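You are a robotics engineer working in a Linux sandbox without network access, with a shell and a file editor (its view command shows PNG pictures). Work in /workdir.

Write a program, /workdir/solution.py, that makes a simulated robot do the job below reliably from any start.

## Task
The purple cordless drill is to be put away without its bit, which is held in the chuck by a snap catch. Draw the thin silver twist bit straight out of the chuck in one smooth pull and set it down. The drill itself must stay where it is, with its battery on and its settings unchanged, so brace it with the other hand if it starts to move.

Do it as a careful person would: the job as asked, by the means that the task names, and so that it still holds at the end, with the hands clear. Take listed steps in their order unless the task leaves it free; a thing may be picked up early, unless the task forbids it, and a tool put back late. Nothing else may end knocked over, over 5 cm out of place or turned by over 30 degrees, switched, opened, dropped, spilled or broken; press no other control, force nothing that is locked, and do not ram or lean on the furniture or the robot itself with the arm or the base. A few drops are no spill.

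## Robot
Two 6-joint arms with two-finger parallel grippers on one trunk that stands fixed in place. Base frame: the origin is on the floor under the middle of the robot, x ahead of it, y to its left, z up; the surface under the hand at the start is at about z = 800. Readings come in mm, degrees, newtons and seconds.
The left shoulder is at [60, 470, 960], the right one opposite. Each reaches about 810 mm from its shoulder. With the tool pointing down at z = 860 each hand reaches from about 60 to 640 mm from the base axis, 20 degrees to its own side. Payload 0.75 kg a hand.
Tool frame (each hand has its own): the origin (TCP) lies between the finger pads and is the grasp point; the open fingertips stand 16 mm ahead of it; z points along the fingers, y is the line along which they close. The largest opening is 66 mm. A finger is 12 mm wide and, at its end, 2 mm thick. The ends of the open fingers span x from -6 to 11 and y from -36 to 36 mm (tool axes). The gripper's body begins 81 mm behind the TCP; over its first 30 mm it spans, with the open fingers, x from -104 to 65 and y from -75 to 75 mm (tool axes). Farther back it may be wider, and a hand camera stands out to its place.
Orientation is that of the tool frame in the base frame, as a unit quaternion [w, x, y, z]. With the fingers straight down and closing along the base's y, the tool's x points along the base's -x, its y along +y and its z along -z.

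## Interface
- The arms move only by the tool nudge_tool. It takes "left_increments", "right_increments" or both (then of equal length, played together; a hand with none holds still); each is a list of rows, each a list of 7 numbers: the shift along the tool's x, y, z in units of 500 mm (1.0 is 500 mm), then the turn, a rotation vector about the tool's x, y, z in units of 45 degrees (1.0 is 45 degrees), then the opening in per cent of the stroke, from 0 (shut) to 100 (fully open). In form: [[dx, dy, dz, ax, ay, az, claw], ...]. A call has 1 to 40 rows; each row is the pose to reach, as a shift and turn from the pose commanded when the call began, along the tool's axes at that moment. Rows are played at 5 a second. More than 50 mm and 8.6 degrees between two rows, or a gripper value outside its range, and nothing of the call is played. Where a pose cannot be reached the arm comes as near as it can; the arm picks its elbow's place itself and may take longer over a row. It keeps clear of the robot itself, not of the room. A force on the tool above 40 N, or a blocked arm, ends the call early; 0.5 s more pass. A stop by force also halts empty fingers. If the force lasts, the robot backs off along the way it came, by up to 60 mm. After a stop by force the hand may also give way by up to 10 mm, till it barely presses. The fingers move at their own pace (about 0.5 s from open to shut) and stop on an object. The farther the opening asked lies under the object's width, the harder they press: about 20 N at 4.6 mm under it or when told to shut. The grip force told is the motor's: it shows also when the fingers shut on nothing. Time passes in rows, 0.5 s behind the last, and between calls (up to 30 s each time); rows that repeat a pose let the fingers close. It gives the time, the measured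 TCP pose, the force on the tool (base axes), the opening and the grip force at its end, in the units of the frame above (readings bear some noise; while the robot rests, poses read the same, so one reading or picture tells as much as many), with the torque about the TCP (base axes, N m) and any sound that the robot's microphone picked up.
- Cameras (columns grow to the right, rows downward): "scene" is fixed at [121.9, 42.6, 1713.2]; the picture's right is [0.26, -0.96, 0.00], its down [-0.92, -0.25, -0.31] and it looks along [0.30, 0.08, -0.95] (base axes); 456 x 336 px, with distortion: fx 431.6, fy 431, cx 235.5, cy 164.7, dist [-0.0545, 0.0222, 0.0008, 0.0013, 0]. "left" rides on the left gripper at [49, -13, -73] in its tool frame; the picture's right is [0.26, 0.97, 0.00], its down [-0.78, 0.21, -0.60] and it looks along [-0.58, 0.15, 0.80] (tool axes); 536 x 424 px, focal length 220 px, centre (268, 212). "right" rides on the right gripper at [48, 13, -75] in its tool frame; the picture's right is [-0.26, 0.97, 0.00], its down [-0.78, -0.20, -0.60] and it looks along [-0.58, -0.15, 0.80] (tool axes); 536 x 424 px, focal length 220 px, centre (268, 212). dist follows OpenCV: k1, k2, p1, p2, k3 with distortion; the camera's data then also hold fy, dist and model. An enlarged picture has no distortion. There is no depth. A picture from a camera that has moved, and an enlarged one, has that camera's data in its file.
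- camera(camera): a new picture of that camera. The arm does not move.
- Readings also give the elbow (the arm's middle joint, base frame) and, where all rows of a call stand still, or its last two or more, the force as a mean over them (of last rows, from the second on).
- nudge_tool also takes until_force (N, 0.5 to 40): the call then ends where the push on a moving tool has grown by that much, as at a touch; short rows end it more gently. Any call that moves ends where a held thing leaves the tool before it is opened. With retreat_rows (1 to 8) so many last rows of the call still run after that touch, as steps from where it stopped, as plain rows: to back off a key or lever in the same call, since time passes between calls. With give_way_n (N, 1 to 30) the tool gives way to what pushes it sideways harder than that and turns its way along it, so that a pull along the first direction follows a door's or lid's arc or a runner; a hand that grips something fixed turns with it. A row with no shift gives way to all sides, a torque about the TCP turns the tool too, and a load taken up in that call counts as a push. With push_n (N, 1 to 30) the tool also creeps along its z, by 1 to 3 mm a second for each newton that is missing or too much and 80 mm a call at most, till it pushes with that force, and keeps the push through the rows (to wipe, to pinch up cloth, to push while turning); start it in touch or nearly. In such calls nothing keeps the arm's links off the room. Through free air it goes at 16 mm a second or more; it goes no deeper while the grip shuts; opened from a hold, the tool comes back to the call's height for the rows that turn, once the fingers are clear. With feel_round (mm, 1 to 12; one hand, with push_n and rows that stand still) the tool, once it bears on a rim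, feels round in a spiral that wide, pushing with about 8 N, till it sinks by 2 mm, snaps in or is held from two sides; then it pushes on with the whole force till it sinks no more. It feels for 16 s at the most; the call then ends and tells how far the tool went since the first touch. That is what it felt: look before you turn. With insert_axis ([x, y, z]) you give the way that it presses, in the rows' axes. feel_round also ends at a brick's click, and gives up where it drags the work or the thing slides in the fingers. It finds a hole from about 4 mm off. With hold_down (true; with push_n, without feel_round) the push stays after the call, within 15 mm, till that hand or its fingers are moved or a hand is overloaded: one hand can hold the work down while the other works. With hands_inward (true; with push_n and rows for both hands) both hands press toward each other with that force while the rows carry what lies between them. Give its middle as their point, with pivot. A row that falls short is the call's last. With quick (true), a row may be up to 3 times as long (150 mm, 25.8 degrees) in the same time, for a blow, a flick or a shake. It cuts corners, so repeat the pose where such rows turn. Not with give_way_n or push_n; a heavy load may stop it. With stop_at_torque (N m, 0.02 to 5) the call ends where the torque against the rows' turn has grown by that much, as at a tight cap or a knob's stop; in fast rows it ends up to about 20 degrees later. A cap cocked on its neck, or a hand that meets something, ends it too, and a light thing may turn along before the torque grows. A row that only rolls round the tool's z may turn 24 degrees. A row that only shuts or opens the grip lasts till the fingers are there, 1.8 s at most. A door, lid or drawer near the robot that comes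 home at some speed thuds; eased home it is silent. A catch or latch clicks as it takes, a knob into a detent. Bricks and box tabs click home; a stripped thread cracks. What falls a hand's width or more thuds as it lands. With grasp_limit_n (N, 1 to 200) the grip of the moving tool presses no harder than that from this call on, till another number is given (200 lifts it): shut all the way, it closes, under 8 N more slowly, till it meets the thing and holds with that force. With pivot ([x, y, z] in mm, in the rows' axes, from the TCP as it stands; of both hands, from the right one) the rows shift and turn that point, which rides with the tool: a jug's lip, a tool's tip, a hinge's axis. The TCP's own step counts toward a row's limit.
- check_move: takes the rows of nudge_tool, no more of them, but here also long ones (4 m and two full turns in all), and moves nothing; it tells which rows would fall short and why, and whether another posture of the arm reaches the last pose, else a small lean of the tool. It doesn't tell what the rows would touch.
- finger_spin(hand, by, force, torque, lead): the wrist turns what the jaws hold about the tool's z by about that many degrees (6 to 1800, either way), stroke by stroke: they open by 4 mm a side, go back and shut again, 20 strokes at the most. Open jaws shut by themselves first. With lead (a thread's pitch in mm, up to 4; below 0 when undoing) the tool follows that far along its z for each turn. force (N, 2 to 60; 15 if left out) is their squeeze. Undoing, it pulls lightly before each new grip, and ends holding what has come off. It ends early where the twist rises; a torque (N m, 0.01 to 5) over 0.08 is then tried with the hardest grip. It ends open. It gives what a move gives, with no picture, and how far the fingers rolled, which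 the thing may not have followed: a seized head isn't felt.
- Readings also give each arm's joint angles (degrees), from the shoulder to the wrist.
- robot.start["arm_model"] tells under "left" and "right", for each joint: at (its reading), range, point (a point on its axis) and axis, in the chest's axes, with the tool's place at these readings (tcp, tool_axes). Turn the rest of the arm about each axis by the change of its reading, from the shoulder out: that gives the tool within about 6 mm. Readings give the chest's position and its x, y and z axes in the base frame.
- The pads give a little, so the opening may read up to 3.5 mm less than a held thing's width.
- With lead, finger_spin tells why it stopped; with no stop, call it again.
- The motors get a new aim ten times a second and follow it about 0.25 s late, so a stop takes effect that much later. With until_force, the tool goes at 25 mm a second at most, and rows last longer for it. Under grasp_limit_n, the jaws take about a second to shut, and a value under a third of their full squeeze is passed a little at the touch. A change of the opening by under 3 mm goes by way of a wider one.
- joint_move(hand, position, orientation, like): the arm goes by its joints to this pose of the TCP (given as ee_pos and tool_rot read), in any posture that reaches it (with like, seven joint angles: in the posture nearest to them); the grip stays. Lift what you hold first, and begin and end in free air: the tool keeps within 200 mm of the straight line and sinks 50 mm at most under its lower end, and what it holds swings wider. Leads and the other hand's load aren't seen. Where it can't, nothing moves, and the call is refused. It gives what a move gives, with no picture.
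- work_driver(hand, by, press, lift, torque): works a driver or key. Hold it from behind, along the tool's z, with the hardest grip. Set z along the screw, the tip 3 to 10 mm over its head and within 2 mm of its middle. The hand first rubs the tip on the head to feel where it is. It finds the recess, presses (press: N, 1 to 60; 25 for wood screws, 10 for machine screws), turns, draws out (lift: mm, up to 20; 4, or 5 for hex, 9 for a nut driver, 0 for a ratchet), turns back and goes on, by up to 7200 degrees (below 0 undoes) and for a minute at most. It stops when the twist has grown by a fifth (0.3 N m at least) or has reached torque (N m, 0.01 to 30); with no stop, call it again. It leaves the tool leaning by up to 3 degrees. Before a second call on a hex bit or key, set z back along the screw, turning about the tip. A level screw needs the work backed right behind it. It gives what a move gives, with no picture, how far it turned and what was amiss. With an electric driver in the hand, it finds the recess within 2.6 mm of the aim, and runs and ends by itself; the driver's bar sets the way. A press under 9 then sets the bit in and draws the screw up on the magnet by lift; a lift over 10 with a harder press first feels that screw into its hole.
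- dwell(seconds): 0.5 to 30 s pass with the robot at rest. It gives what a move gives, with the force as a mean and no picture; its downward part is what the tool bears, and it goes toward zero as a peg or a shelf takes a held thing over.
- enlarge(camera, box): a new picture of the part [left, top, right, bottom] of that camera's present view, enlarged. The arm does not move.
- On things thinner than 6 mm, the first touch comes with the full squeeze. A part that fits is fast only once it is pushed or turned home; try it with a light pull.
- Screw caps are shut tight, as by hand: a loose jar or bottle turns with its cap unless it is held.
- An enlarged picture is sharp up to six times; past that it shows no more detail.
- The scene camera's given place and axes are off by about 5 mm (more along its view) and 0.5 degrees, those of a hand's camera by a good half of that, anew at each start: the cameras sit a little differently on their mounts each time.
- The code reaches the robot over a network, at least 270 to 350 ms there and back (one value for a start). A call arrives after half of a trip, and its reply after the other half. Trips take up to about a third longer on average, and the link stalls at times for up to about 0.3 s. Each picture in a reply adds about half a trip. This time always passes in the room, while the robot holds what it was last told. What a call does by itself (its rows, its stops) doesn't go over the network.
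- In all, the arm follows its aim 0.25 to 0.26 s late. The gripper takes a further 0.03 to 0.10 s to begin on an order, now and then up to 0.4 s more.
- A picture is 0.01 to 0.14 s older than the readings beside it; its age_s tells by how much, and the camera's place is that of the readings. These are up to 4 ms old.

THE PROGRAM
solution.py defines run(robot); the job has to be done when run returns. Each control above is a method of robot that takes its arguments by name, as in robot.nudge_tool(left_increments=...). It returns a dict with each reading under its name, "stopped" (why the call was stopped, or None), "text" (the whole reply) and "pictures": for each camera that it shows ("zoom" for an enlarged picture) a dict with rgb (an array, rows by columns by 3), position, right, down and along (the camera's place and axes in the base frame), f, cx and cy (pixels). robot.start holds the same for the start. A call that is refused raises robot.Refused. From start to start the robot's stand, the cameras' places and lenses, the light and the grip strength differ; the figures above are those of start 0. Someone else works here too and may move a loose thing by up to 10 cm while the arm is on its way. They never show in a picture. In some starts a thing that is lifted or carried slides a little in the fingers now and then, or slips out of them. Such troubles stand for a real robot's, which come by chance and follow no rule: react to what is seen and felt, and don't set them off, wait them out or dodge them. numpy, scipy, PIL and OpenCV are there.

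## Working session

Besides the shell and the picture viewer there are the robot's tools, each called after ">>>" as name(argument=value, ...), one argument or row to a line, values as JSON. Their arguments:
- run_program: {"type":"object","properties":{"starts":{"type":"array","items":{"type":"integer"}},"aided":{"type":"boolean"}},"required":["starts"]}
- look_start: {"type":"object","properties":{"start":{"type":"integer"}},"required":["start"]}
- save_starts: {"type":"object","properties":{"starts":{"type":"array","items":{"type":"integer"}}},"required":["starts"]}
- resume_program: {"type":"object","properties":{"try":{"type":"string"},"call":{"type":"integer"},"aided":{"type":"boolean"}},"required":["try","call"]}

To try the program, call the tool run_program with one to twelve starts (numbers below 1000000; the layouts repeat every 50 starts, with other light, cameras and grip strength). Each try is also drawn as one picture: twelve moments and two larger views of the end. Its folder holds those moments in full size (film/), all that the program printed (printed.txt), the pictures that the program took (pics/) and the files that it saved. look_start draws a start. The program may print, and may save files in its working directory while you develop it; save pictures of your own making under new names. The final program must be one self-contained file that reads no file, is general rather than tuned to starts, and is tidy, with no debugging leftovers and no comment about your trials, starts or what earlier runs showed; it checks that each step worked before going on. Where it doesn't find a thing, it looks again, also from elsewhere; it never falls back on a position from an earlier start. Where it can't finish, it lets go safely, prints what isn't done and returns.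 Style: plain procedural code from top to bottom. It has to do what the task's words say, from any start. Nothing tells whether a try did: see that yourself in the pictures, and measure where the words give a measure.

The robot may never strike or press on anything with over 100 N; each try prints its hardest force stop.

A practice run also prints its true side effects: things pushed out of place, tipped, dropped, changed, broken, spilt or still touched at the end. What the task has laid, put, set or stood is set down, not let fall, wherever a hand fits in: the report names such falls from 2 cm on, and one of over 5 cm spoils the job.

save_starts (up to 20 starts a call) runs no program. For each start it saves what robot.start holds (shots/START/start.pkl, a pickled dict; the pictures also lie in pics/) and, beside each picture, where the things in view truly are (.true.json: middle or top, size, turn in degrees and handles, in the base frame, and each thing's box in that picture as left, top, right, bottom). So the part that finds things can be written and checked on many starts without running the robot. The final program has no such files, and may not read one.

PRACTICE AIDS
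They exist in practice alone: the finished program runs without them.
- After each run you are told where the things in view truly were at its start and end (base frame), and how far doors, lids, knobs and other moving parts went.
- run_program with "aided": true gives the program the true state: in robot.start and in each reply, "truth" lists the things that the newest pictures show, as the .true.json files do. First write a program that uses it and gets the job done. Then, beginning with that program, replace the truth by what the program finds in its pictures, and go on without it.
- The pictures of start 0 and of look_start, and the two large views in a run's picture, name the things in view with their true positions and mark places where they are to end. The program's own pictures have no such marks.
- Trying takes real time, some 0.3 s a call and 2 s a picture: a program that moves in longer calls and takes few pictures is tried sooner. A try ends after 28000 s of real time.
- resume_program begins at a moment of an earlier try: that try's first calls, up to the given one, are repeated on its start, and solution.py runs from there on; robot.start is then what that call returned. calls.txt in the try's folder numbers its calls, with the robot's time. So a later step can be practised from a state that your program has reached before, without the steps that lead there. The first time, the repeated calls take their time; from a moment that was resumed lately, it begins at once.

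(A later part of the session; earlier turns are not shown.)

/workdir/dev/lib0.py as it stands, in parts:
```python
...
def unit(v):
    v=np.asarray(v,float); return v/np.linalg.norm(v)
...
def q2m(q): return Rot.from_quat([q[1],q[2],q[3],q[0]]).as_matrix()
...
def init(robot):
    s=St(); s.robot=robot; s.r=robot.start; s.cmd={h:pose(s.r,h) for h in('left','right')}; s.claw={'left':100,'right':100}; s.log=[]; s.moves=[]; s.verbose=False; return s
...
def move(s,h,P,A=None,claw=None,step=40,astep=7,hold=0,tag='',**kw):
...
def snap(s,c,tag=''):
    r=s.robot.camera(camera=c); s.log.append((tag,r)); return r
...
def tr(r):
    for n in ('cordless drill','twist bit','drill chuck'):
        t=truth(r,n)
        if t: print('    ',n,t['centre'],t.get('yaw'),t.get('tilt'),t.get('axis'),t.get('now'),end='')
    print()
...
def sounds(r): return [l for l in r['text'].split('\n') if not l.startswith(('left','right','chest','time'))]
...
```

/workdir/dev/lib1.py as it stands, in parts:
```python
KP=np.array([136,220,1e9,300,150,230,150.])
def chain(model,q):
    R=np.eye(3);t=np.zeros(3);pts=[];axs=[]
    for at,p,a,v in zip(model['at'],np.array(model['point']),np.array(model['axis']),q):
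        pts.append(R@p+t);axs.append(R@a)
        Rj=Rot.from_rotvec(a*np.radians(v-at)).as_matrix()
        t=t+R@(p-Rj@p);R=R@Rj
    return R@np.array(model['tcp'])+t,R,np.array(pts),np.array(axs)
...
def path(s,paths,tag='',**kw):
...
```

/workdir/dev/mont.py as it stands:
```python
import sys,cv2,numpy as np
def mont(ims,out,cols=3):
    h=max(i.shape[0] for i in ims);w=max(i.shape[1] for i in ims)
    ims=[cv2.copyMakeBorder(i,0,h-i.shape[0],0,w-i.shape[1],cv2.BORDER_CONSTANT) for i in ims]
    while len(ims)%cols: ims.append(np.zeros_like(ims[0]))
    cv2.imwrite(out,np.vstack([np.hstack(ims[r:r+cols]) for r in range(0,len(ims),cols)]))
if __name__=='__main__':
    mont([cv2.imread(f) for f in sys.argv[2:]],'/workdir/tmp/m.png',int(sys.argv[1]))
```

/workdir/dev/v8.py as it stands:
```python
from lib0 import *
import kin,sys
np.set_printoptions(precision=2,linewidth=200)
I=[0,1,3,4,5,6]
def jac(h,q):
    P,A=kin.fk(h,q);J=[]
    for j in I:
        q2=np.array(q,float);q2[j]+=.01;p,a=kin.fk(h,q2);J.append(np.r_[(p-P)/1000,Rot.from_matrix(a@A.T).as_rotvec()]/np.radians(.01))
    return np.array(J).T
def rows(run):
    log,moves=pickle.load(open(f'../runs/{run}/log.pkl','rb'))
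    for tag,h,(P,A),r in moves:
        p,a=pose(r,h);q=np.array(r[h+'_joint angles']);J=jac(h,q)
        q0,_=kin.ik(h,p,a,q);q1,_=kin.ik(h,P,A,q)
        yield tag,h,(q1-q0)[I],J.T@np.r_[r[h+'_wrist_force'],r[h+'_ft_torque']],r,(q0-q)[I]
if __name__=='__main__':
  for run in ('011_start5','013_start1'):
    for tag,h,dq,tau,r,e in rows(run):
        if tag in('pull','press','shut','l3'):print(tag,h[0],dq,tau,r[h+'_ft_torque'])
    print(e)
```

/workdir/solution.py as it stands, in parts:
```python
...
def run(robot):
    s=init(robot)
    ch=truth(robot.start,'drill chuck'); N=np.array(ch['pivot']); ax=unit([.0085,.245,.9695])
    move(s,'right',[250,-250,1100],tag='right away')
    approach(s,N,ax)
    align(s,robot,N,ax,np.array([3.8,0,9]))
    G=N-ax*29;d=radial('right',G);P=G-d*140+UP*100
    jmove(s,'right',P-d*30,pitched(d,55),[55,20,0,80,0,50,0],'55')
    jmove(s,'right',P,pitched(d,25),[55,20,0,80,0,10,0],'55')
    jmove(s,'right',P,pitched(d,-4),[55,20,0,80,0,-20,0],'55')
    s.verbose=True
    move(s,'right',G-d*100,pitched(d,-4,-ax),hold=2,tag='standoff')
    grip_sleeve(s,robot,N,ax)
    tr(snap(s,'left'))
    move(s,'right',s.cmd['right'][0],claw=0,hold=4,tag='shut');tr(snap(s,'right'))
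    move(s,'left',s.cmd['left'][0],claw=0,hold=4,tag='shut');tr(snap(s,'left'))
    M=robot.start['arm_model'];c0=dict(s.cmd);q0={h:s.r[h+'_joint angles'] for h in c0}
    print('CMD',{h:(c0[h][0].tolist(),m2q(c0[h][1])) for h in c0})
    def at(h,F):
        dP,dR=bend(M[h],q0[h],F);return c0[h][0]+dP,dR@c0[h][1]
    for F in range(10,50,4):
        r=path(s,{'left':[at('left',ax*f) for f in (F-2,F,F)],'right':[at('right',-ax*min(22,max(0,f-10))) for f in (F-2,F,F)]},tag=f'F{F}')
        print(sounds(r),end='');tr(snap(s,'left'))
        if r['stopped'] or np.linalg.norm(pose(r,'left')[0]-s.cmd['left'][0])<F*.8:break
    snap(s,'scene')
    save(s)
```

View /workdir/tmp/m.png

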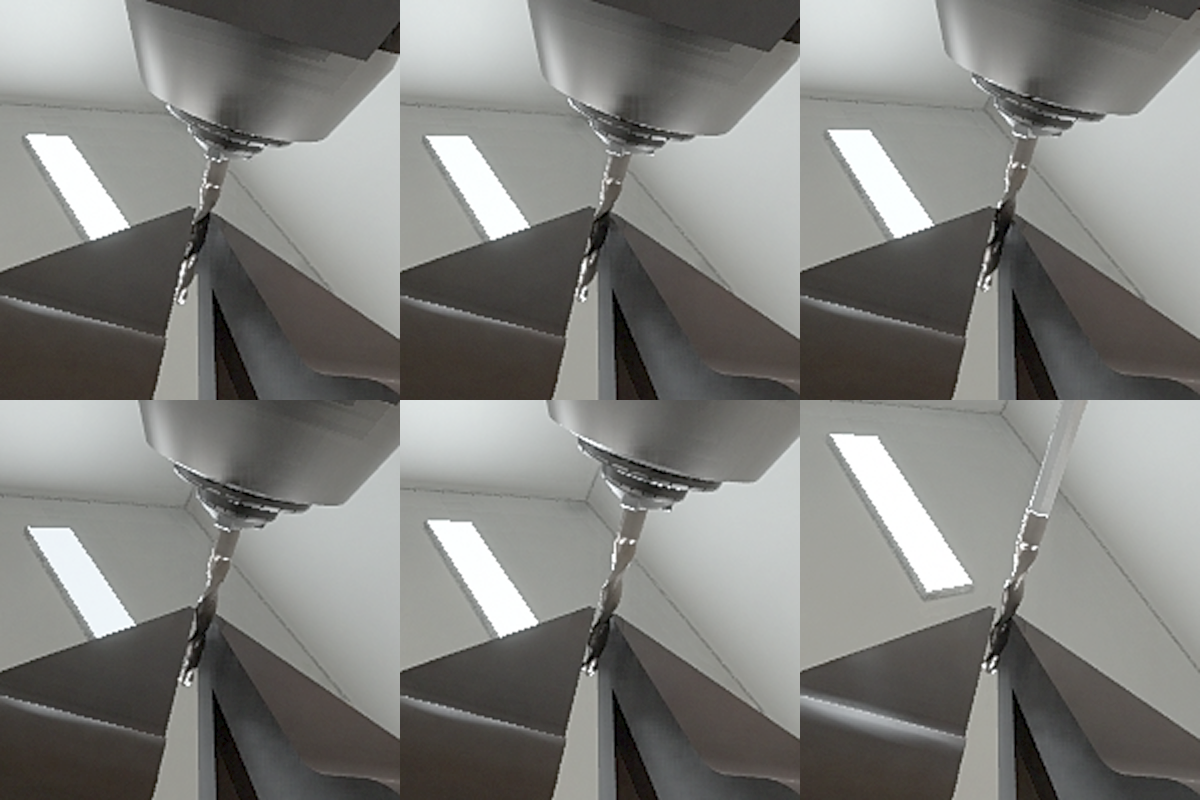

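```bash
cd /workdir/dev; python3 - <<'EOF'
from v8 import *
for H in ('left','right'):
  for tag,h,dq,tau,r,e in rows('014_start1'):
    if h==H and (tag[0]=='F' or tag=='shut'):print(tag,h[0],'q',np.array(r[h+'_joint angles'])[I],'dq',dq,'tau',tau[:3],r[h+'_wrist_force'],r[h+'_ft_torque'])
EOF
grep CMD ../runs/014_start1/printed.txt
```

```text
shut l q [ 48.6  21.7 122.6   1.4 -65.3  10. ] dq [ 0.36 -0.65 -0.39  0.35 -0.01 -0.24] tau [-0.19 -1.54 -0.73] [-0.3, 1.0, 3.4] [0.25, 0.22, -0.05]
F10 l q [ 48.6  21.7 122.6   1.7 -65.3   9.9] dq [-0.17 -1.99 -1.03 -0.03 -0.51 -0.07] tau [0.06 3.76 3.92] [-3.9, 4.5, -8.2] [-0.23, -0.26, -0.12]
F14 l q [ 48.6  21.7 122.5   1.7 -65.    9.9] dq [-0.28 -2.5  -1.28  0.1  -0.82 -0.16] tau [-0.    5.67  6.23] [-6.4, 7.6, -12.0] [-0.21, -0.18, -0.17]
F18 l q [ 48.6  21.7 122.4   1.8 -64.9   9.8] dq [-0.42 -3.02 -1.47  0.12 -1.18 -0.17] tau [1.04 8.2  6.64] [-4.3, 1.8, -15.9] [-0.12, -0.08, 0.03]
F22 l q [ 48.6  21.7 122.3   1.6 -64.9   9.9] dq [-0.48 -3.52 -1.72  0.45 -1.49 -0.18] tau [1.04 8.31 7.25] [-5.4, 3.1, -15.5] [0.2, 0.18, 0.01]
F26 l q [ 48.5  21.7 122.3   1.3 -64.8  10.1] dq [-0.59 -4.08 -1.9   0.68 -1.68 -0.37] tau [ 2.48 12.66  9.82] [-6.6, 0.4, -24.3] [-0.16, -0.11, 0.02]
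F30 l q [ 48.4  21.7 122.2   1.1 -64.7  10.1] dq [-0.69 -4.61 -2.07  0.84 -1.95 -0.32] tau [ 2.16 13.51 10.84] [-6.5, 1.7, -24.7] [0.4, 0.27, -0.17]
F34 l q [ 48.4  21.7 121.9   1.1 -65.1  10.1] dq [-0.73 -5.15 -2.05  0.99 -1.69 -0.44] tau [ 2.34 14.92 11.65] [-6.1, 0.7, -26.7] [0.58, 0.48, -0.14]
F38 l q [ 48.3  21.6 121.8   1.2 -65.2  10.1] dq [-0.91 -5.62 -2.19  0.91 -1.9  -0.38] tau [ 2.66 18.81 13.77] [-5.6, -0.9, -35.1] [0.03, 0.0, -0.09]
F42 l q [ 48.4  21.6 121.5   1.4 -65.5   9.9] dq [-1.09 -6.09 -2.2   0.68 -1.85 -0.16] tau [ 2.96 19.78 13.97] [-3.8, -3.2, -35.2] [0.59, 0.45, -0.27]
F46 l q [ 47.3  16.9 119.7   2.2 -67.    9.8] dq [-0.16 -1.91 -0.73 -0.18 -0.52  0.05] tau [0.85 5.24 3.91] [-1.6, -0.7, -10.3] [-0.22, -0.1, 0.03]
shut r q [ 54.1  37.2 100.7   0.6 -51.9 -14.5] dq [-0.19 -0.37 -0.52  0.02 -0.59  0.19] tau [-0.   -3.47  0.48] [-7.7, -10.4, 5.8] [-0.09, 0.06, -0.07]
F10 r q [ 54.   37.3 100.6   0.5 -51.9 -14.4] dq [-0.16 -0.42 -0.42  0.   -0.64  0.01] tau [ 0.49 -2.62  0.42] [-6.5, -7.5, 4.5] [-0.15, 0.06, -0.03]
F14 r q [ 54.   37.4 100.6   0.8 -52.3 -14.5] dq [-0.3   0.02 -0.   -0.11  0.1   0.14] tau [ 0.17 -4.5  -1.97] [-2.5, -3.0, 7.6] [-0.21, 0.16, 0.02]
F18 r q [ 54.   37.4 100.5   0.7 -52.3 -14.3] dq [-0.39  0.61  0.38 -0.    0.36 -0.05] tau [ 0.45 -7.23 -4.78] [0.4, 1.7, 12.1] [-0.24, 0.34, 0.02]
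F22 r q [ 53.9  37.4 100.6   0.5 -52.5 -14.2] dq [-0.47  1.26  0.72  0.25  0.48 -0.3 ] tau [ 2.   -7.41 -6.99] [4.3, 11.5, 12.2] [-0.2, 0.29, -0.09]
F26 r q [ 53.9  37.4 100.6   0.5 -52.6 -14.1] dq [-0.58  1.78  1.08  0.3   0.89 -0.43] tau [  1.58 -11.48  -8.62] [2.3, 7.1, 18.7] [-0.25, 0.21, 0.11]
F30 r q [ 53.9  37.5 100.7   0.7 -52.8 -14.1] dq [-0.75  2.38  1.41  0.09  1.21 -0.24] tau [  2.42 -14.16 -11.16] [3.9, 11.5, 23.2] [-0.36, 0.36, 0.12]
F34 r q [ 53.8  37.5 100.7   0.7 -52.9 -14. ] dq [-0.72  2.63  1.6   0.24  1.43 -0.48] tau [  2.   -14.59 -11.54] [4.5, 11.4, 23.7] [-0.21, 0.35, 0.03]
F38 r q [ 53.8  37.5 100.7   0.7 -52.9 -14. ] dq [-0.69  2.64  1.57  0.28  1.44 -0.5 ] tau [  1.84 -14.58 -11.62] [5.0, 11.5, 23.6] [-0.15, 0.35, 0.08]
F42 r q [ 53.8  37.5 100.7   0.7 -52.9 -13.9] dq [-0.72  2.7   1.5   0.09  1.43 -0.5 ] tau [  1.62 -14.68 -11.54] [4.7, 10.6, 23.6] [-0.07, 0.28, 0.05]
F46 r q [ 53.8  37.5 100.8   0.7 -52.9 -14. ] dq [-0.74  2.69  1.48  0.12  1.47 -0.33] tau [  1.5  -14.45 -10.84] [3.3, 8.6, 23.5] [-0.13, 0.46, -0.04]
CMD {'left': ([417.8762799581941, 67.84007616281639, 1019.5484478456406], [0.6791988644734356, 0.19709237243243719, 0.5974163157729724, -0.37807042316901374]), 'right': ([433.30299148034726, 38.523635849275045, 964.0347051772278], [0.6965865662716401, -0.3727873894954, 0.5596807015973289, 0.2501084368481256])}
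```

```bash
cd /workdir/dev; python3 - <<'EOF'
import pickle
S=pickle.load(open('../shots/1/start.pkl','rb'))
open('res1.py','w').write("\nM="+repr(S['arm_model'])+"""
CMD={'left': ([417.8762799581941, 67.84007616281639, 1019.5484478456406], [0.6791988644734356, 0.19709237243243719, 0.5974163157729724, -0.37807042316901374]), 'right': ([433.30299148034726, 38.523635849275045, 964.0347051772278], [0.6965865662716401, -0.3727873894954, 0.5596807015973289, 0.2501084368481256])}
def resume(robot):
    s=init(robot); s.cmd={h:(np.array(p),q2m(q)) for h,(p,q) in CMD.items()}; s.claw={'left':0,'right':0}
    return s
def bend2(model,q,F,extra):
    P,R,pts,axs=chain(model,q)
    tau=np.cross(axs,(P-pts)/1000)@F
    dq=np.degrees(tau/KP);dq[5]-=extra
    P2,R2,_,_=chain(model,np.array(q)+dq)
    return P2-P,R2@R.T,dq
""")
EOF
cat > e9.py <<'EOF'

def run(robot):
    s=resume(robot); ax=unit([.0085,.245,.9695])
    c0=dict(s.cmd);q0={h:np.array(s.r[h+'_joint angles']) for h in c0}
    def at(h,F,extra=0,roll=0):
        dP,dR,dq=bend2(M[h],q0[h],F,extra);A=dR@c0[h][1];A2=A@Rot.from_rotvec([0,0,np.radians(roll)]).as_matrix();g=np.array([3.8,0,9])
        return c0[h][0]+dP+A@g-A2@g,A2
    z0=s.r['left_ee_pos'][2]
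    for roll in (0,4,-4,8):
        path(s,{'left':[at('left',ax*0,0,roll)]*3,'right':[at('right',-ax*f) for f in (6,12,12)]})
        for extra in (0,.4,.8,1.2,1.6,2,2.4,2.8,3.2):
            r=path(s,{'left':[at('left',ax*24,extra,roll)]*3 if extra else [at('left',ax*f,0,roll) for f in (12,24,24)],'right':[at('right',-ax*18)]*3})
            dq=q0['left']+bend2(M['left'],q0['left'],ax*24,extra)[2]-r['left_joint angles']
            print(roll,extra,'dz',round(r['left_ee_pos'][2]-z0,1),'dq',np.round(dq[[1,3,5]],2).tolist(),'q7',r['left_joint angles'][6],r['left_wrist_force'],r['left_gripper_width'],r['left_gripper_force'],sounds(r))
            if r['stopped'] or r['left_ee_pos'][2]-z0>2.5:break
        tr(snap(s,'left'))
        if r['left_ee_pos'][2]-z0>15:return
        path(s,{'left':[at('left',ax*12),at('left',ax*0),at('left',ax*0)],'right':[at('right',-ax*12)]*3})
        move(s,'left',c0['left'][0]-ax*6,claw=35,hold=3);move(s,'left',c0['left'][0],hold=2);move(s,'left',c0['left'][0],claw=0,hold=4)
        z0=s.r['left_ee_pos'][2]
EOF
cat lib0.py vis.py lib1.py res1.py e9.py > ../solution.py
```

```text
(no output)
```

>>> resume_program(
  try="014_start1",
  call=32,
  aided=true,
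)

```text
start 1: the program crashed; ended at 100 s after 37 calls; force stops 0; side effects: chuck is still touched; drill bit is still touched; picture: runs/015_start1/film.png
truly, at the start (base frame, mm): drill chuck middle [415.0, 40.0, 963.0], turned to -0.0 degrees (shut 0.0, open 360.0); twist bit middle [416.0, 50.0, 1001.0], turned -92.0 degrees; drill clutch ring middle [415.0, 33.0, 933.0], turned to 300.0 degrees (shut 0.0, open 300.0); drill trigger middle [416.0, 71.0, 897.0], slid to -0.0 (shut 0.0, open 8.0); drill gear switch middle [414.0, -13.0, 898.0], slid to 0.0 (shut 0.0, open 10.0); drill direction switch middle [420.0, 50.0, 887.0], slid to -4.0 (shut -4.0, open 4.0); cordless drill middle [415.0, 73.0, 862.0], turned -92.0 degrees; battery latch middle [458.0, 184.0, 889.0], turned to -0.0 degrees (shut 0.0, open 10.0); drill battery middle [420.0, 189.0, 859.0], turned -92.0 degrees; guitar tone knob middle [570.0, -183.0, 853.0], turned to 150.0 degrees (shut 0.0, open 300.0); guitar volume knob middle [598.0, -199.0, 853.0], turned to 0.0 degrees (shut 0.0, open 300.0)
truly, at the end (base frame, mm): drill chuck middle [419.0, 38.0, 963.0], turned to 2.5 degrees (shut 0.0, open 360.0); twist bit middle [420.0, 47.0, 1001.0], turned -88.0 degrees; drill clutch ring middle [418.0, 30.0, 933.0], turned to 300.0 degrees (shut 0.0, open 300.0); drill trigger middle [419.0, 69.0, 897.0], slid to -0.0 (shut 0.0, open 8.0); drill direction switch middle [422.0, 48.0, 887.0], slid to -4.0 (shut -4.0, open 4.0); cordless drill middle [417.0, 71.0, 862.0], turned -91.0 degrees; battery latch middle [460.0, 182.0, 889.0], turned to -0.0 degrees (shut 0.0, open 10.0); drill battery middle [421.0, 187.0, 860.0], turned -91.0 degrees; parts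 tray middle [722.0, 174.0, 820.0], turned -93.0 degrees; electric guitar middle [966.0, -298.0, 829.0], turned -30.0 degrees; ash test board middle [590.0, 420.0, 821.0], turned 0.0 degrees
truly, parts that move: drill chuck turns from 0 (shut) to 360 (open) degrees: -0 at the start, -0 to 3.1 on the way, 2.5 at the end; drill clutch ring turns from 0 (shut) to 300 (open) degrees: 300 at the start, 300 to 300 on the way, 300 at the end; drill trigger slides from 0 (shut) to 8 (open) mm: -0 at the start, -0 to -0 on the way, -0 at the end; drill gear switch slides from 0 (shut) to 10 (open) mm: 0 at the start, 0 to 0 on the way, 0 at the end; drill direction switch slides from -4 (shut) to 4 (open) mm: -4 at the start, -4 to -4 on the way, -4 at the end; battery latch turns from 0 (shut) to 10 (open) degrees: -0 at the start, -0 to -0 on the way, -0 at the end; guitar tone knob turns from 0 (shut) to 300 (open) degrees: 150 at the start, 150 to 150 on the way, 150 at the end; guitar volume knob turns from 0 (shut) to 300 (open) degrees: 0 at the start, 0 to 0 on the way, 0 at the end
, 72.0, 863.0] -91.0 14 None None     twist bit [422.0, 48.0, 1001.0] -88.0 14 None None     drill chuck [420.0, 39.0, 963.0] None None [0.03, 0.24, 0.97] 2.9
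4 0 dz 0.5 dq [-3.71, -1.08, -1.58] q7 7.0 [-6.4, 3.5, -20.6] 3.3 31.1 []
4 0.4 dz 1.0 dq [-3.71, -0.98, -1.98] q7 6.9 [-6.2, 3.2, -20.0] 3.4 31.4 []
4 0.8 dz 2.2 dq [-3.71, -0.98, -2.18] q7 6.9 [-4.6, 2.5, -22.0] 3.4 30.8 []
4 1.2 dz 4.4 dq [-3.71, -0.88, -2.08] q7 7.0 [-4.6, -1.8, -20.8] 3.4 30.9 []
     cordless drill [417.0, 72.0, 863.0] -91.0 14 None None     twist bit [422.0, 48.0, 1001.0] -88.0 14 None None     drill chuck [421.0, 39.0, 963.0] None None [0.03, 0.24, 0.97] 2.6
-4 0 dz 0.5 dq [-3.71, -0.98, -1.58] q7 12.7 [-5.1, 0.3, -26.8] 3.1 30.8 []
-4 0.4 dz 0.9 dq [-3.71, -0.88, -2.18] q7 12.7 [-4.0, 0.9, -22.9] 3.1 30.5 []
-4 0.8 dz 2.5 dq [-3.71, -0.78, -2.08] q7 12.9 [-1.3, -4.1, -21.3] 3.1 30.7 []
-4 1.2 dz 4.3 dq [-3.71, -0.78, -2.08] q7 12.9 [-0.9, -1.5, -21.6] 3.1 31.0 []
     cordless drill [417.0, 71.0, 863.0] -91.0 14 None None     twist bit [422.0, 47.0, 1001.0] -88.0 14 None None     drill chuck [420.0, 38.0, 963.0] None None [0.03, 0.24, 0.97] 2.5
8 0 dz 0.5 dq [-3.31, -1.08, -1.78] q7 3.3 [-7.2, 4.1, -26.1] 3.8 31.4 []
8 0.4 dz 0.8 dq [-3.31, -0.98, -2.28] q7 3.1 [-7.4, 2.5, -22.8] 4.2 30.8 []
8 0.8 dz 2.5 dq [-3.31, -0.98, -2.28] q7 3.1 [-4.5, 1.3, -19.3] 4.2 30.9 []
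8 1.2 dz 4.8 dq [-3.31, -0.98, -2.08] q7 3.1 [-6.0, 0.5, -20.4] 4.2 31.3 []
     cordless drill [417.0, 71.0, 862.0] -91.0 14 None None     twist bit [420.0, 47.0, 1001.0] -88.0 14 None None     drill chuck [419.0, 38.0, 963.0] None None [0.02, 0.24, 0.97] 2.5
Traceback (most recent call last):
  File "solution.py", line 358, in run
    path(s,{'left':[at('left',ax*12),at('left',ax*0),at('left',ax*0)],'right':[at('right',-ax*12)]*3})
    ~~~~^^^^^^^^^^^^^^^^^^^^^^^^^^^^^^^^^^^^^^^^^^^^^^^^^^^^^^^^^^^^^^^^^^^^^^^^^^^^^^^^^^^^^^^^^^^^^^
  File "solution.py", line 304, in path
    s.r=s.robot.nudge_tool(**args,**kw)
        ~~~~~~~~~~~~~~~~~~^^^^^^^^^^^^^
Refused: row 1 steps farther than a row can; nothing moved
```

```bash
cd /workdir; head -8 runs/015_start1/printed.txt | cut -c1-200;  python3 - <<'EOF'
import cv2,sys,glob
sys.path.insert(0,'dev');from mont import mont
fs=sorted(glob.glob('runs/015_start1/pics/*_left.png'))[-4:];print(fs)
ims=[cv2.resize(cv2.imread(f)[60:260,170:370],None,fx=1.5,fy=1.5,interpolation=cv2.INTER_CUBIC) for f in fs]
ims=[cv2.convertScaleAbs((255*(i/255.)**.6)) for i in ims]
mont(ims,'tmp/m.png',4)
EOF
```

```text
0 0 dz 0.3 dq [-3.31, -1.18, -1.58] q7 10.0 [-9.8, 8.4, -21.8] 2.8 31.1 []
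0 0.4 dz 0.6 dq [-3.21, -1.08, -2.08] q7 10.0 [-6.0, 5.2, -18.0] 2.8 31.5 []
0 0.8 dz 0.9 dq [-3.21, -1.08, -2.48] q7 10.0 [-1.9, 0.0, -19.5] 2.8 31.0 []
0 1.2 dz 2.7 dq [-3.21, -1.08, -2.28] q7 9.9 [-3.4, 0.6, -19.1] 2.8 30.9 []
     cordless drill [417.0, 72.0, 863.0] -91.0 14 None None     twist bit [422.0, 48.0, 1001.0] -88.0 14 None None     drill chuck [420.0, 39.0, 963.0] None None [0.03, 0.24, 0.97] 2.9
4 0 dz 0.5 dq [-3.71, -1.08, -1.58] q7 7.0 [-6.4, 3.5, -20.6] 3.3 31.1 []
4 0.4 dz 1.0 dq [-3.71, -0.98, -1.98] q7 6.9 [-6.2, 3.2, -20.0] 3.4 31.4 []
4 0.8 dz 2.2 dq [-3.71, -0.98, -2.18] q7 6.9 [-4.6, 2.5, -22.0] 3.4 30.8 []
['runs/015_start1/pics/047_left.png', 'runs/015_start1/pics/060_left.png', 'runs/015_start1/pics/073_left.png', 'runs/015_start1/pics/085_left.png']
```

```bash
cd /workdir/dev; cat > e10.py <<'EOF'

def run(robot):
    s=resume(robot); ax=unit([.0085,.245,.9695])
    c0=dict(s.cmd);q0={h:np.array(s.r[h+'_joint angles']) for h in c0};P0,A0=c0['left']
    def at(h,F,extra=0):
        dP,dR,dq=bend2(M[h],q0[h],F,extra)
        return c0[h][0]+dP,dR@c0[h][1]
    for depth,down in ((-4,0),(5,0),(10,0),(0,8)):
        P=P0+A0[:,2]*depth-ax*down
        move(s,'left',s.cmd['left'][0],claw=35,hold=3);move(s,'left',P-ax*10,A0,hold=1);move(s,'left',P,hold=2);move(s,'left',P,claw=0,hold=4)
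        c0['left']=(P,A0);q0['left']=np.array(s.r['left_joint angles']);z0=s.r['left_ee_pos'][2]
        path(s,{'right':[at('right',-ax*f) for f in (12,12)]})
        if depth==0:break
        for extra in (0,.4,.8,1.2,1.6,2,2.4,2.8,3.2):
            r=path(s,{'left':[at('left',ax*24,extra)]*3 if extra else [at('left',ax*f) for f in (12,24,24)],'right':[at('right',-ax*18)]*3})
            qc=q0['left']+bend2(M['left'],q0['left'],ax*24,extra)[2];dq=qc-r['left_joint angles']
            print(depth,extra,'dz',round(r['left_ee_pos'][2]-z0,1),'dq',np.round(dq[[1,3,5]],2).tolist(),r['left_wrist_force'],r['left_gripper_width'],r['left_gripper_force'],sounds(r))
            if r['stopped'] or r['left_ee_pos'][2]-z0>2.5:break
        tr(snap(s,'left'))
        if r['left_ee_pos'][2]-z0>15:return
        path(s,{'left':[at('left',ax*12),at('left',ax*0),at('left',ax*0)],'right':[at('right',-ax*12)]*3})
    tr(snap(s,'left'));print(s.r['left_ee_pos'])
    r=path(s,{'left':[at('left',ax*f,e) for f,e in((12,0),(24,0),(28,3),(32,5),(36,5),(36,5))],'right':[at('right',-ax*18)]*6})
    print(r['left_ee_pos'],r['left_wrist_force'],sounds(r),r['stopped']);tr(snap(s,'left'))
EOF
cat lib0.py vis.py lib1.py res1.py e10.py > ../solution.py
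```

```text
(no output)
```

>>> resume_program(
  try="014_start1",
  call=32,
  aided=true,
)

```text
start 1: the program ran to its end; ended at 56 s after 7 calls; force stops 0; side effects: chuck is still touched; drill bit is still touched; picture: runs/016_start1/film.png
truly, at the start (base frame, mm): drill chuck middle [415.0, 40.0, 963.0], turned to -0.0 degrees (shut 0.0, open 360.0); twist bit middle [416.0, 50.0, 1001.0], turned -92.0 degrees; drill clutch ring middle [415.0, 33.0, 933.0], turned to 300.0 degrees (shut 0.0, open 300.0); drill trigger middle [416.0, 71.0, 897.0], slid to -0.0 (shut 0.0, open 8.0); drill gear switch middle [414.0, -13.0, 898.0], slid to 0.0 (shut 0.0, open 10.0); drill direction switch middle [420.0, 50.0, 887.0], slid to -4.0 (shut -4.0, open 4.0); cordless drill middle [415.0, 73.0, 862.0], turned -92.0 degrees; battery latch middle [458.0, 184.0, 889.0], turned to -0.0 degrees (shut 0.0, open 10.0); drill battery middle [420.0, 189.0, 859.0], turned -92.0 degrees; guitar tone knob middle [570.0, -183.0, 853.0], turned to 150.0 degrees (shut 0.0, open 300.0); guitar volume knob middle [598.0, -199.0, 853.0], turned to 0.0 degrees (shut 0.0, open 300.0)
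truly, at the end (base frame, mm): drill chuck middle [423.0, 36.0, 964.0], turned to 2.0 degrees (shut 0.0, open 360.0); twist bit middle [425.0, 45.0, 1001.0], turned -89.0 degrees; drill clutch ring middle [422.0, 29.0, 933.0], turned to 300.0 degrees (shut 0.0, open 300.0); drill trigger middle [421.0, 68.0, 898.0], slid to -0.0 (shut 0.0, open 8.0); cordless drill middle [418.0, 71.0, 863.0], turned -91.0 degrees; battery latch middle [462.0, 182.0, 891.0], turned to -0.0 degrees (shut 0.0, open 10.0); drill battery middle [422.0, 188.0, 862.0], turned -91.0 degrees; parts tray middle [722.0, 174.0, 820.0], turned -93.0 degrees; electric guitar middle [966.0, -298.0, 829.0], turned -30.0 degrees; ash test board middle [590.0, 420.0, 821.0], turned 0.0 degrees
truly, parts that move: drill chuck turns from 0 (shut) to 360 (open) degrees: -0 at the start, -0 to 3.1 on the way, 2 at the end; drill clutch ring turns from 0 (shut) to 300 (open) degrees: 300 at the start, 300 to 300 on the way, 300 at the end; drill trigger slides from 0 (shut) to 8 (open) mm: -0 at the start, -0 to -0 on the way, -0 at the end; drill gear switch slides from 0 (shut) to 10 (open) mm: 0 at the start, 0 to 0 on the way, 0 at the end; drill direction switch slides from -4 (shut) to 4 (open) mm: -4 at the start, -4 to -4 on the way, -4 at the end; battery latch turns from 0 (shut) to 10 (open) degrees: -0 at the start, -0 to -0 on the way, -0 at the end; guitar tone knob turns from 0 (shut) to 300 (open) degrees: 150 at the start, 150 to 150 on the way, 150 at the end; guitar volume knob turns from 0 (shut) to 300 (open) degrees: 0 at the start, 0 to 0 on the way, 0 at the end
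-4 0 dz 25.9 dq [-1.1, -0.65, -1.18] [-5.5, 4.3, -14.9] 0.0 24.4 []
     cordless drill [418.0, 71.0, 863.0] -91.0 13 None None     twist bit [425.0, 45.0, 1001.0] -89.0 13 None None     drill chuck [423.0, 36.0, 964.0] None None [0.05, 0.23, 0.97] 2.0
```

```bash
cd /workdir/dev; sed -i 's/((-4,0),(5,0),(10,0),(0,8))/((5,0),(10,0),(15,0),(4,8))/; s/if depth==0:break/if down:break/' e10.py; cat lib0.py vis.py lib1.py res1.py e10.py > ../solution.py
```

```text
(no output)
```

>>> resume_program(
  try="014_start1",
  call=32,
  aided=true,
)

```text
start 1: the program ran to its end; ended at 78 s after 21 calls; force stops 0; side effects: chuck is still touched; drill bit is still touched; picture: runs/017_start1/film.png
truly, at the start (base frame, mm): drill chuck middle [415.0, 40.0, 963.0], turned to -0.0 degrees (shut 0.0, open 360.0); twist bit middle [416.0, 50.0, 1001.0], turned -92.0 degrees; drill clutch ring middle [415.0, 33.0, 933.0], turned to 300.0 degrees (shut 0.0, open 300.0); drill trigger middle [416.0, 71.0, 897.0], slid to -0.0 (shut 0.0, open 8.0); drill gear switch middle [414.0, -13.0, 898.0], slid to 0.0 (shut 0.0, open 10.0); drill direction switch middle [420.0, 50.0, 887.0], slid to -4.0 (shut -4.0, open 4.0); cordless drill middle [415.0, 73.0, 862.0], turned -92.0 degrees; battery latch middle [458.0, 184.0, 889.0], turned to -0.0 degrees (shut 0.0, open 10.0); drill battery middle [420.0, 189.0, 859.0], turned -92.0 degrees; guitar tone knob middle [570.0, -183.0, 853.0], turned to 150.0 degrees (shut 0.0, open 300.0); guitar volume knob middle [598.0, -199.0, 853.0], turned to 0.0 degrees (shut 0.0, open 300.0)
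truly, at the end (base frame, mm): drill chuck middle [421.0, 37.0, 963.0], turned to 2.6 degrees (shut 0.0, open 360.0); twist bit middle [426.0, 53.0, 1040.0], turned -85.0 degrees; drill clutch ring middle [420.0, 30.0, 933.0], turned to 300.0 degrees (shut 0.0, open 300.0); drill trigger middle [420.0, 68.0, 897.0], slid to -0.0 (shut 0.0, open 8.0); drill direction switch middle [423.0, 47.0, 887.0], slid to -4.0 (shut -4.0, open 4.0); cordless drill middle [418.0, 70.0, 863.0], turned -91.0 degrees; battery latch middle [461.0, 182.0, 889.0], turned to -0.0 degrees (shut 0.0, open 10.0); drill battery middle [422.0, 187.0, 860.0], turned -91.0 degrees; parts tray middle [722.0, 174.0, 820.0], turned -93.0 degrees; electric guitar middle [966.0, -298.0, 829.0], turned -30.0 degrees; ash test board middle [590.0, 420.0, 821.0], turned 0.0 degrees
truly, parts that move: drill chuck turns from 0 (shut) to 360 (open) degrees: -0 at the start, -0 to 3.1 on the way, 2.6 at the end; drill clutch ring turns from 0 (shut) to 300 (open) degrees: 300 at the start, 300 to 300 on the way, 300 at the end; drill trigger slides from 0 (shut) to 8 (open) mm: -0 at the start, -0 to -0 on the way, -0 at the end; drill gear switch slides from 0 (shut) to 10 (open) mm: 0 at the start, 0 to 0 on the way, 0 at the end; drill direction switch slides from -4 (shut) to 4 (open) mm: -4 at the start, -4 to -4 on the way, -4 at the end; battery latch turns from 0 (shut) to 10 (open) degrees: -0 at the start, -0 to -0 on the way, -0 at the end; guitar tone knob turns from 0 (shut) to 300 (open) degrees: 150 at the start, 150 to 150 on the way, 150 at the end; guitar volume knob turns from 0 (shut) to 300 (open) degrees: 0 at the start, 0 to 0 on the way, 0 at the end
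5 0 dz 0.3 dq [-3.34, -1.07, -1.88] [-8.1, 3.0, -23.6] 2.9 31.6 []
5 0.4 dz 0.9 dq [-3.34, -0.97, -2.38] [-8.0, 2.9, -20.0] 2.9 31.3 []
5 0.8 dz 1.9 dq [-3.34, -0.87, -2.78] [-3.2, 0.7, -21.5] 2.9 30.7 []
5 1.2 dz 4.7 dq [-3.24, -0.87, -2.48] [-1.6, -4.5, -25.9] 2.9 31.2 []
     cordless drill [417.0, 71.0, 863.0] -91.0 14 None None     twist bit [422.0, 47.0, 1001.0] -88.0 14 None None     drill chuck [421.0, 38.0, 963.0] None None [0.03, 0.24, 0.97] 2.7
10 0 dz 0.2 dq [-3.37, -1.19, -1.88] [-4.6, 3.5, -24.3] 3.1 31.4 []
10 0.4 dz 1.1 dq [-3.27, -1.09, -2.28] [-3.8, -3.0, -19.1] 3.1 31.2 []
10 0.8 dz 1.8 dq [-3.27, -0.99, -2.68] [-4.1, -2.0, -21.5] 3.1 31.3 []
10 1.2 dz 43.0 dq [-0.37, -0.09, -0.88] [-2.1, 1.5, -7.3] 1.0 31.3 ['heard: pop']
     cordless drill [418.0, 70.0, 863.0] -91.0 14 None None     twist bit [426.0, 53.0, 1040.0] -85.0 15 None None     drill chuck [421.0, 37.0, 963.0] None None [0.03, 0.24, 0.97] 2.6
```

```bash
cd /workdir; python3 - <<'EOF'
import cv2,sys,glob
sys.path.insert(0,'dev');from mont import mont
fs=sorted(glob.glob('runs/017_start1/pics/*_left.png'))[-3:]+sorted(glob.glob('runs/016_start1/pics/*_left.png'))[-1:];print(fs)
ims=[cv2.resize(cv2.imread(f)[60:310,150:350],None,fx=1.6,fy=1.6,interpolation=cv2.INTER_CUBIC) for f in fs]
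ims=[cv2.convertScaleAbs((255*(i/255.)**.6)) for i in ims]
mont(ims,'tmp/m.png',4)
EOF
```

```text
['runs/017_start1/pics/053_left.png', 'runs/017_start1/pics/067_left.png', 'runs/016_start1/pics/050_left.png']
```

View /workdir/tmp/m.png

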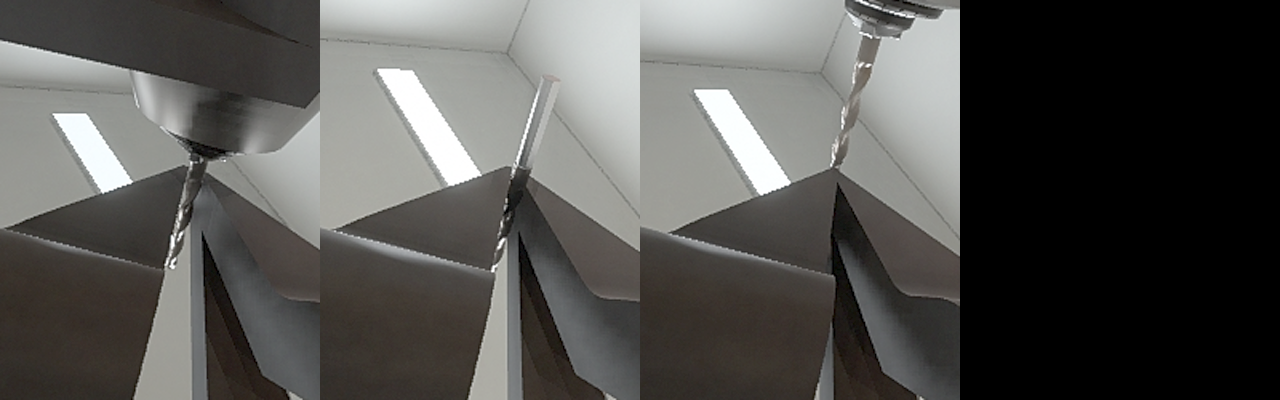

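```bash
cd /workdir/dev; cat > e11.py <<'EOF'

def run(robot):
    s=resume(robot); ax=unit([.0085,.245,.9695])
    c0=dict(s.cmd);q0={h:np.array(s.r[h+'_joint angles']) for h in c0};P0,A0=c0['left']
    def at(h,F,extra=0):
        dP,dR,dq=bend2(M[h],q0[h],F,extra)
        return c0[h][0]+dP,dR@c0[h][1]
    for lim in (9,12,14,16,18,200):
        P=P0+A0[:,2]*5-ax*7
        move(s,'left',s.cmd['left'][0],claw=50,hold=3);move(s,'left',P-A0[:,2]*25,A0,hold=1);move(s,'left',P-ax*7,hold=1);move(s,'left',P,hold=2);r=move(s,'left',P,claw=0,hold=8,grasp_limit_n=lim)
        c0['left']=(P,A0);q0['left']=np.array(s.r['left_joint angles']);z0=s.r['left_ee_pos'][2]
        print(lim,r['left_ee_pos'],r['left_gripper_width'],r['left_gripper_force'],end='');tr(snap(s,'left'))
        path(s,{'right':[at('right',-ax*f) for f in (12,12)]})
        r=path(s,{'left':[at('left',ax*f,e) for f,e in((8,0),(16,0),(24,6),(28,7),(28,7),(28,7))],'right':[at('right',-ax*18)]*6})
        print(r['left_ee_pos'],r['left_wrist_force'],r['left_gripper_width'],r['left_gripper_force'],sounds(r),r['stopped'],end='');tr(snap(s,'left'))
        if 'pop' in r['text']:return
        path(s,{'right':[at('right',-ax*12)]*3})
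EOF
cat lib0.py vis.py lib1.py res1.py e11.py > ../solution.py
```

```text
(no output)
```

>>> resume_program(
  try="014_start1",
  call=32,
  aided=true,
)

```text
start 1: the program ran to its end; ended at 78 s after 19 calls; force stops 0; side effects: chuck is still touched; drill bit is still touched; picture: runs/018_start1/film.png
truly, at the start (base frame, mm): drill chuck middle [415.0, 40.0, 963.0], turned to -0.0 degrees (shut 0.0, open 360.0); twist bit middle [416.0, 50.0, 1001.0], turned -92.0 degrees; drill clutch ring middle [415.0, 33.0, 933.0], turned to 300.0 degrees (shut 0.0, open 300.0); drill trigger middle [416.0, 71.0, 897.0], slid to -0.0 (shut 0.0, open 8.0); drill gear switch middle [414.0, -13.0, 898.0], slid to 0.0 (shut 0.0, open 10.0); drill direction switch middle [420.0, 50.0, 887.0], slid to -4.0 (shut -4.0, open 4.0); cordless drill middle [415.0, 73.0, 862.0], turned -92.0 degrees; battery latch middle [458.0, 184.0, 889.0], turned to -0.0 degrees (shut 0.0, open 10.0); drill battery middle [420.0, 189.0, 859.0], turned -92.0 degrees; guitar tone knob middle [570.0, -183.0, 853.0], turned to 150.0 degrees (shut 0.0, open 300.0); guitar volume knob middle [598.0, -199.0, 853.0], turned to 0.0 degrees (shut 0.0, open 300.0)
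truly, at the end (base frame, mm): drill chuck middle [419.0, 40.0, 963.0], turned to 2.8 degrees (shut 0.0, open 360.0); twist bit middle [419.0, 57.0, 1064.0], turned -96.0 degrees; drill clutch ring middle [418.0, 32.0, 933.0], turned to 300.0 degrees (shut 0.0, open 300.0); drill trigger middle [419.0, 70.0, 897.0], slid to -0.0 (shut 0.0, open 8.0); drill direction switch middle [422.0, 49.0, 887.0], slid to -4.0 (shut -4.0, open 4.0); cordless drill middle [417.0, 72.0, 862.0], turned -91.0 degrees; battery latch middle [460.0, 184.0, 889.0], turned to -0.0 degrees (shut 0.0, open 10.0); drill battery middle [421.0, 189.0, 859.0], turned -91.0 degrees; parts tray middle [722.0, 174.0, 820.0], turned -93.0 degrees; electric guitar middle [966.0, -298.0, 829.0], turned -30.0 degrees; ash test board middle [590.0, 420.0, 821.0], turned 0.0 degrees
truly, parts that move: drill chuck turns from 0 (shut) to 360 (open) degrees: -0 at the start, -0 to 3.1 on the way, 2.8 at the end; drill clutch ring turns from 0 (shut) to 300 (open) degrees: 300 at the start, 300 to 300 on the way, 300 at the end; drill trigger slides from 0 (shut) to 8 (open) mm: -0 at the start, -0 to -0 on the way, -0 at the end; drill gear switch slides from 0 (shut) to 10 (open) mm: 0 at the start, 0 to 0 on the way, 0 at the end; drill direction switch slides from -4 (shut) to 4 (open) mm: -4 at the start, -4 to -4 on the way, -4 at the end; battery latch turns from 0 (shut) to 10 (open) degrees: -0 at the start, -0 to -0 on the way, -0 at the end; guitar tone knob turns from 0 (shut) to 300 (open) degrees: 150 at the start, 150 to 150 on the way, 150 at the end; guitar volume knob turns from 0 (shut) to 300 (open) degrees: 0 at the start, 0 to 0 on the way, 0 at the end
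9 [423.5, 64.3, 1001.1] 3.4 6.8     cordless drill [417.0, 73.0, 863.0] -91.0 14 None None     twist bit [422.0, 49.0, 1001.0] -88.0 14 None None     drill chuck [420.0, 39.0, 963.0] None None [0.03, 0.24, 0.97] 2.9
[425.9, 74.9, 1062.7] [-0.6, 2.2, -0.2] 0.0 23.7 ['stopped in row 6 (left hand): the held thing left the tool; the commanded pose is now the measured one'] stopped in row 6 (left hand): the held thing left the tool; the commanded pose is now the measured one     cordless drill [417.0, 73.0, 862.0] -91.0 14 None None     twist bit [419.0, 49.0, 1001.0] -88.0 14 None None     drill chuck [418.0, 40.0, 963.0] None None [0.02, 0.24, 0.97] 2.7
12 [422.3, 64.2, 1003.4] 3.1 13.0     cordless drill [417.0, 73.0, 862.0] -91.0 14 None None     twist bit [420.0, 49.0, 1001.0] -88.0 14 None None     drill chuck [419.0, 40.0, 963.0] None None [0.02, 0.24, 0.97] 2.9
[421.7, 74.6, 1072.7] [-0.8, -0.2, -8.7] 3.2 11.6 ['heard: pop'] None     cordless drill [417.0, 72.0, 862.0] -91.0 14 None None     twist bit [419.0, 57.0, 1064.0] -96.0 18 None None     drill chuck [419.0, 40.0, 963.0] None None [0.02, 0.24, 0.97] 2.8
```

```bash
cd /workdir; python3 - <<'EOF'
import cv2,sys,glob,pickle,json,numpy as np
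sys.path.insert(0,'dev');from mont import mont
np.set_printoptions(precision=0,suppress=True)
ims=[];pos=[]
for k in range(50):
    S=pickle.load(open(f'shots/{k}/start.pkl','rb'));p=S['pictures']['scene']
    T=json.load(open(glob.glob(f'shots/{k}/pics/*scene*.true.json')[0]))
    pos.append([*p['position'],p['f'],S['left_ee_pos'][1]])
    if S['left_ee_pos'][1]>500 and len(ims)<12:
        ims.append(p['rgb'][...,::-1].copy());cv2.putText(ims[-1],str(k),(5,20),0,.7,(0,255,255),2)
pos=np.array(pos);print(pos.min(0),pos.max(0),(pos[:,4]>500).sum());print(p.keys(),p.get('model'))
print(pos[:,:2].T)
mont([cv2.resize(i,None,fx=.75,fy=.75,interpolation=cv2.INTER_AREA) for i in ims],'tmp/m.png',4)
EOF
```

```text
[ -76. -146. 1685.  368.   87.] [ 680.  499. 2247.  432.  744.] 14
dict_keys(['position', 'right', 'down', 'along', 'f', 'cx', 'cy', 'fy', 'dist', 'model', 'age_s', 'rgb']) radial
[[ 122.  496.  124.  521.  461.  494.  152.  240.  548.  561.  354.  406.
   120.  490.   77.  457.  304.  286.  115.  438.  552.  504.  417.  558.
   104.  235.  551.  611.  159.  613.  592.  482.  542.  -76.  170.  597.
   318.  399.  626.  443.  427.  108.  503.  576.  650.  498.  594.  132.
   135.  680.]
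 [  43.  -61.   95.  187.  161.   65.  104.   29.  178.    2.   32.  258.
    98.  -26.  161.   67.   92.  205. -118. -111. -125. -146.   84.  314.
     5.  -38.  -45.  -10.   27.  106.  306.   77.  195.  499.   93.  455.
    83.   77.  466.  109.   89.   42.  224.  126.  462.  141.   18.  224.
   311.  204.]]
```

View /workdir/tmp/m.png

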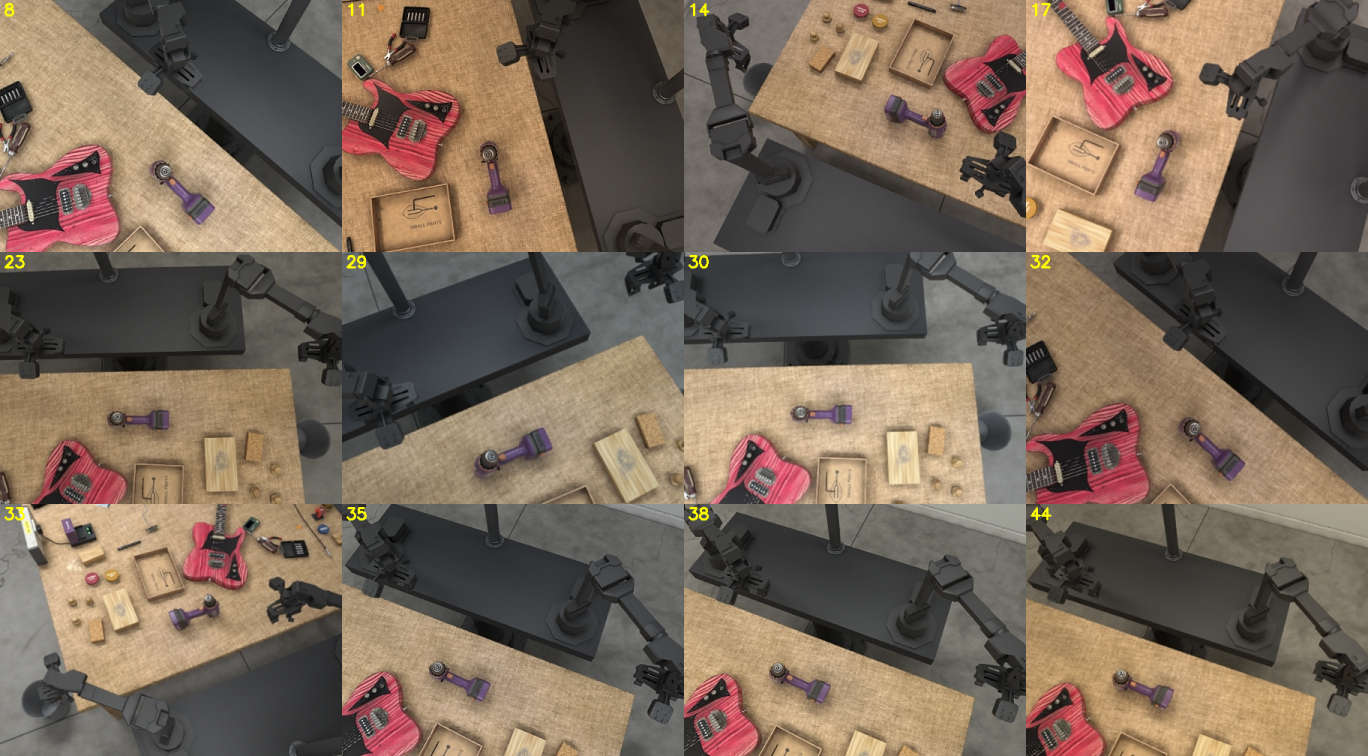

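```bash
cd /workdir; cat > dev/sc.py <<'EOF'
import cv2,sys,glob,pickle,json,numpy as np
from mont import mont
def load(k):
    S=pickle.load(open(f'/workdir/shots/{k}/start.pkl','rb'))
    T=json.load(open(glob.glob(f'/workdir/shots/{k}/pics/*scene*.true.json')[0]))
    ch=[t for t in T['things'] if t['name']=='drill chuck']
    return S,(np.array(ch[0]['pivot']) if ch else None)
def project(p,X):
    d=np.asarray(X,float)-p['position'];z=d@p['along'];x,y=d@p['right']/z,d@p['down']/z
    k1,k2,p1,p2,k3=p.get('dist',np.zeros(5));r=x*x+y*y;g=1+r*(k1+r*(k2+r*k3))
    return np.stack([p['cx']+p['f']*(x*g+2*p1*x*y+p2*(r+2*x*x)),p['cy']+p.get('fy',p['f'])*(y*g+p1*(r+2*y*y)+2*p2*x*y)],-1)
EOF
cd dev; python3 - <<'EOF'
from sc import *
ims=[];models=set()
for k in range(50):
    S,N=load(k);p=S['pictures']['scene'];models.add((p['model'],len(p['dist'])))
    if S['left_ee_pos'][1]>500 and len(ims)<12:
        g=np.stack(np.meshgrid(np.arange(80,-80,-.8),np.arange(190,-90,-.8),indexing='ij'),-1)
        X=np.concatenate([g+N[:2],np.full(g.shape[:2]+(1,),880)],-1)
        uv=project(p,X).astype(np.float32)
        im=cv2.remap(p['rgb'][...,::-1].copy(),uv[...,0],uv[...,1],cv2.INTER_CUBIC)
        cv2.putText(im,str(k),(5,20),0,.7,(0,255,255),2);ims.append(im)
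        h=project(p,[N[0]+2,N[1]+65,876]).round().astype(int);print(k,p['rgb'][h[1],h[0]],np.median(im.reshape(-1,3),0)[::-1])
print(models)
mont(ims,'/workdir/tmp/m.png',4)
EOF
```

```text
8 [115  84 129] [167. 144. 119.]
11 [101  68  91] [151. 115.  84.]
14 [119  93 122] [139. 112.  93.]
17 [128  92 127] [178. 142. 115.]
23 [90 65 94] [135. 111.  86.]
29 [ 94  77 113] [133. 117. 101.]
30 [118  88 134] [178. 155. 131.]
32 [91 66 96] [134. 109.  88.]
33 [79 57 82] [145. 122. 102.]
35 [105  79 119] [151. 129. 108.]
38 [107  79 113] [161. 136. 107.]
44 [106  75 101] [163. 132.  97.]
{('radial', 5)}
```

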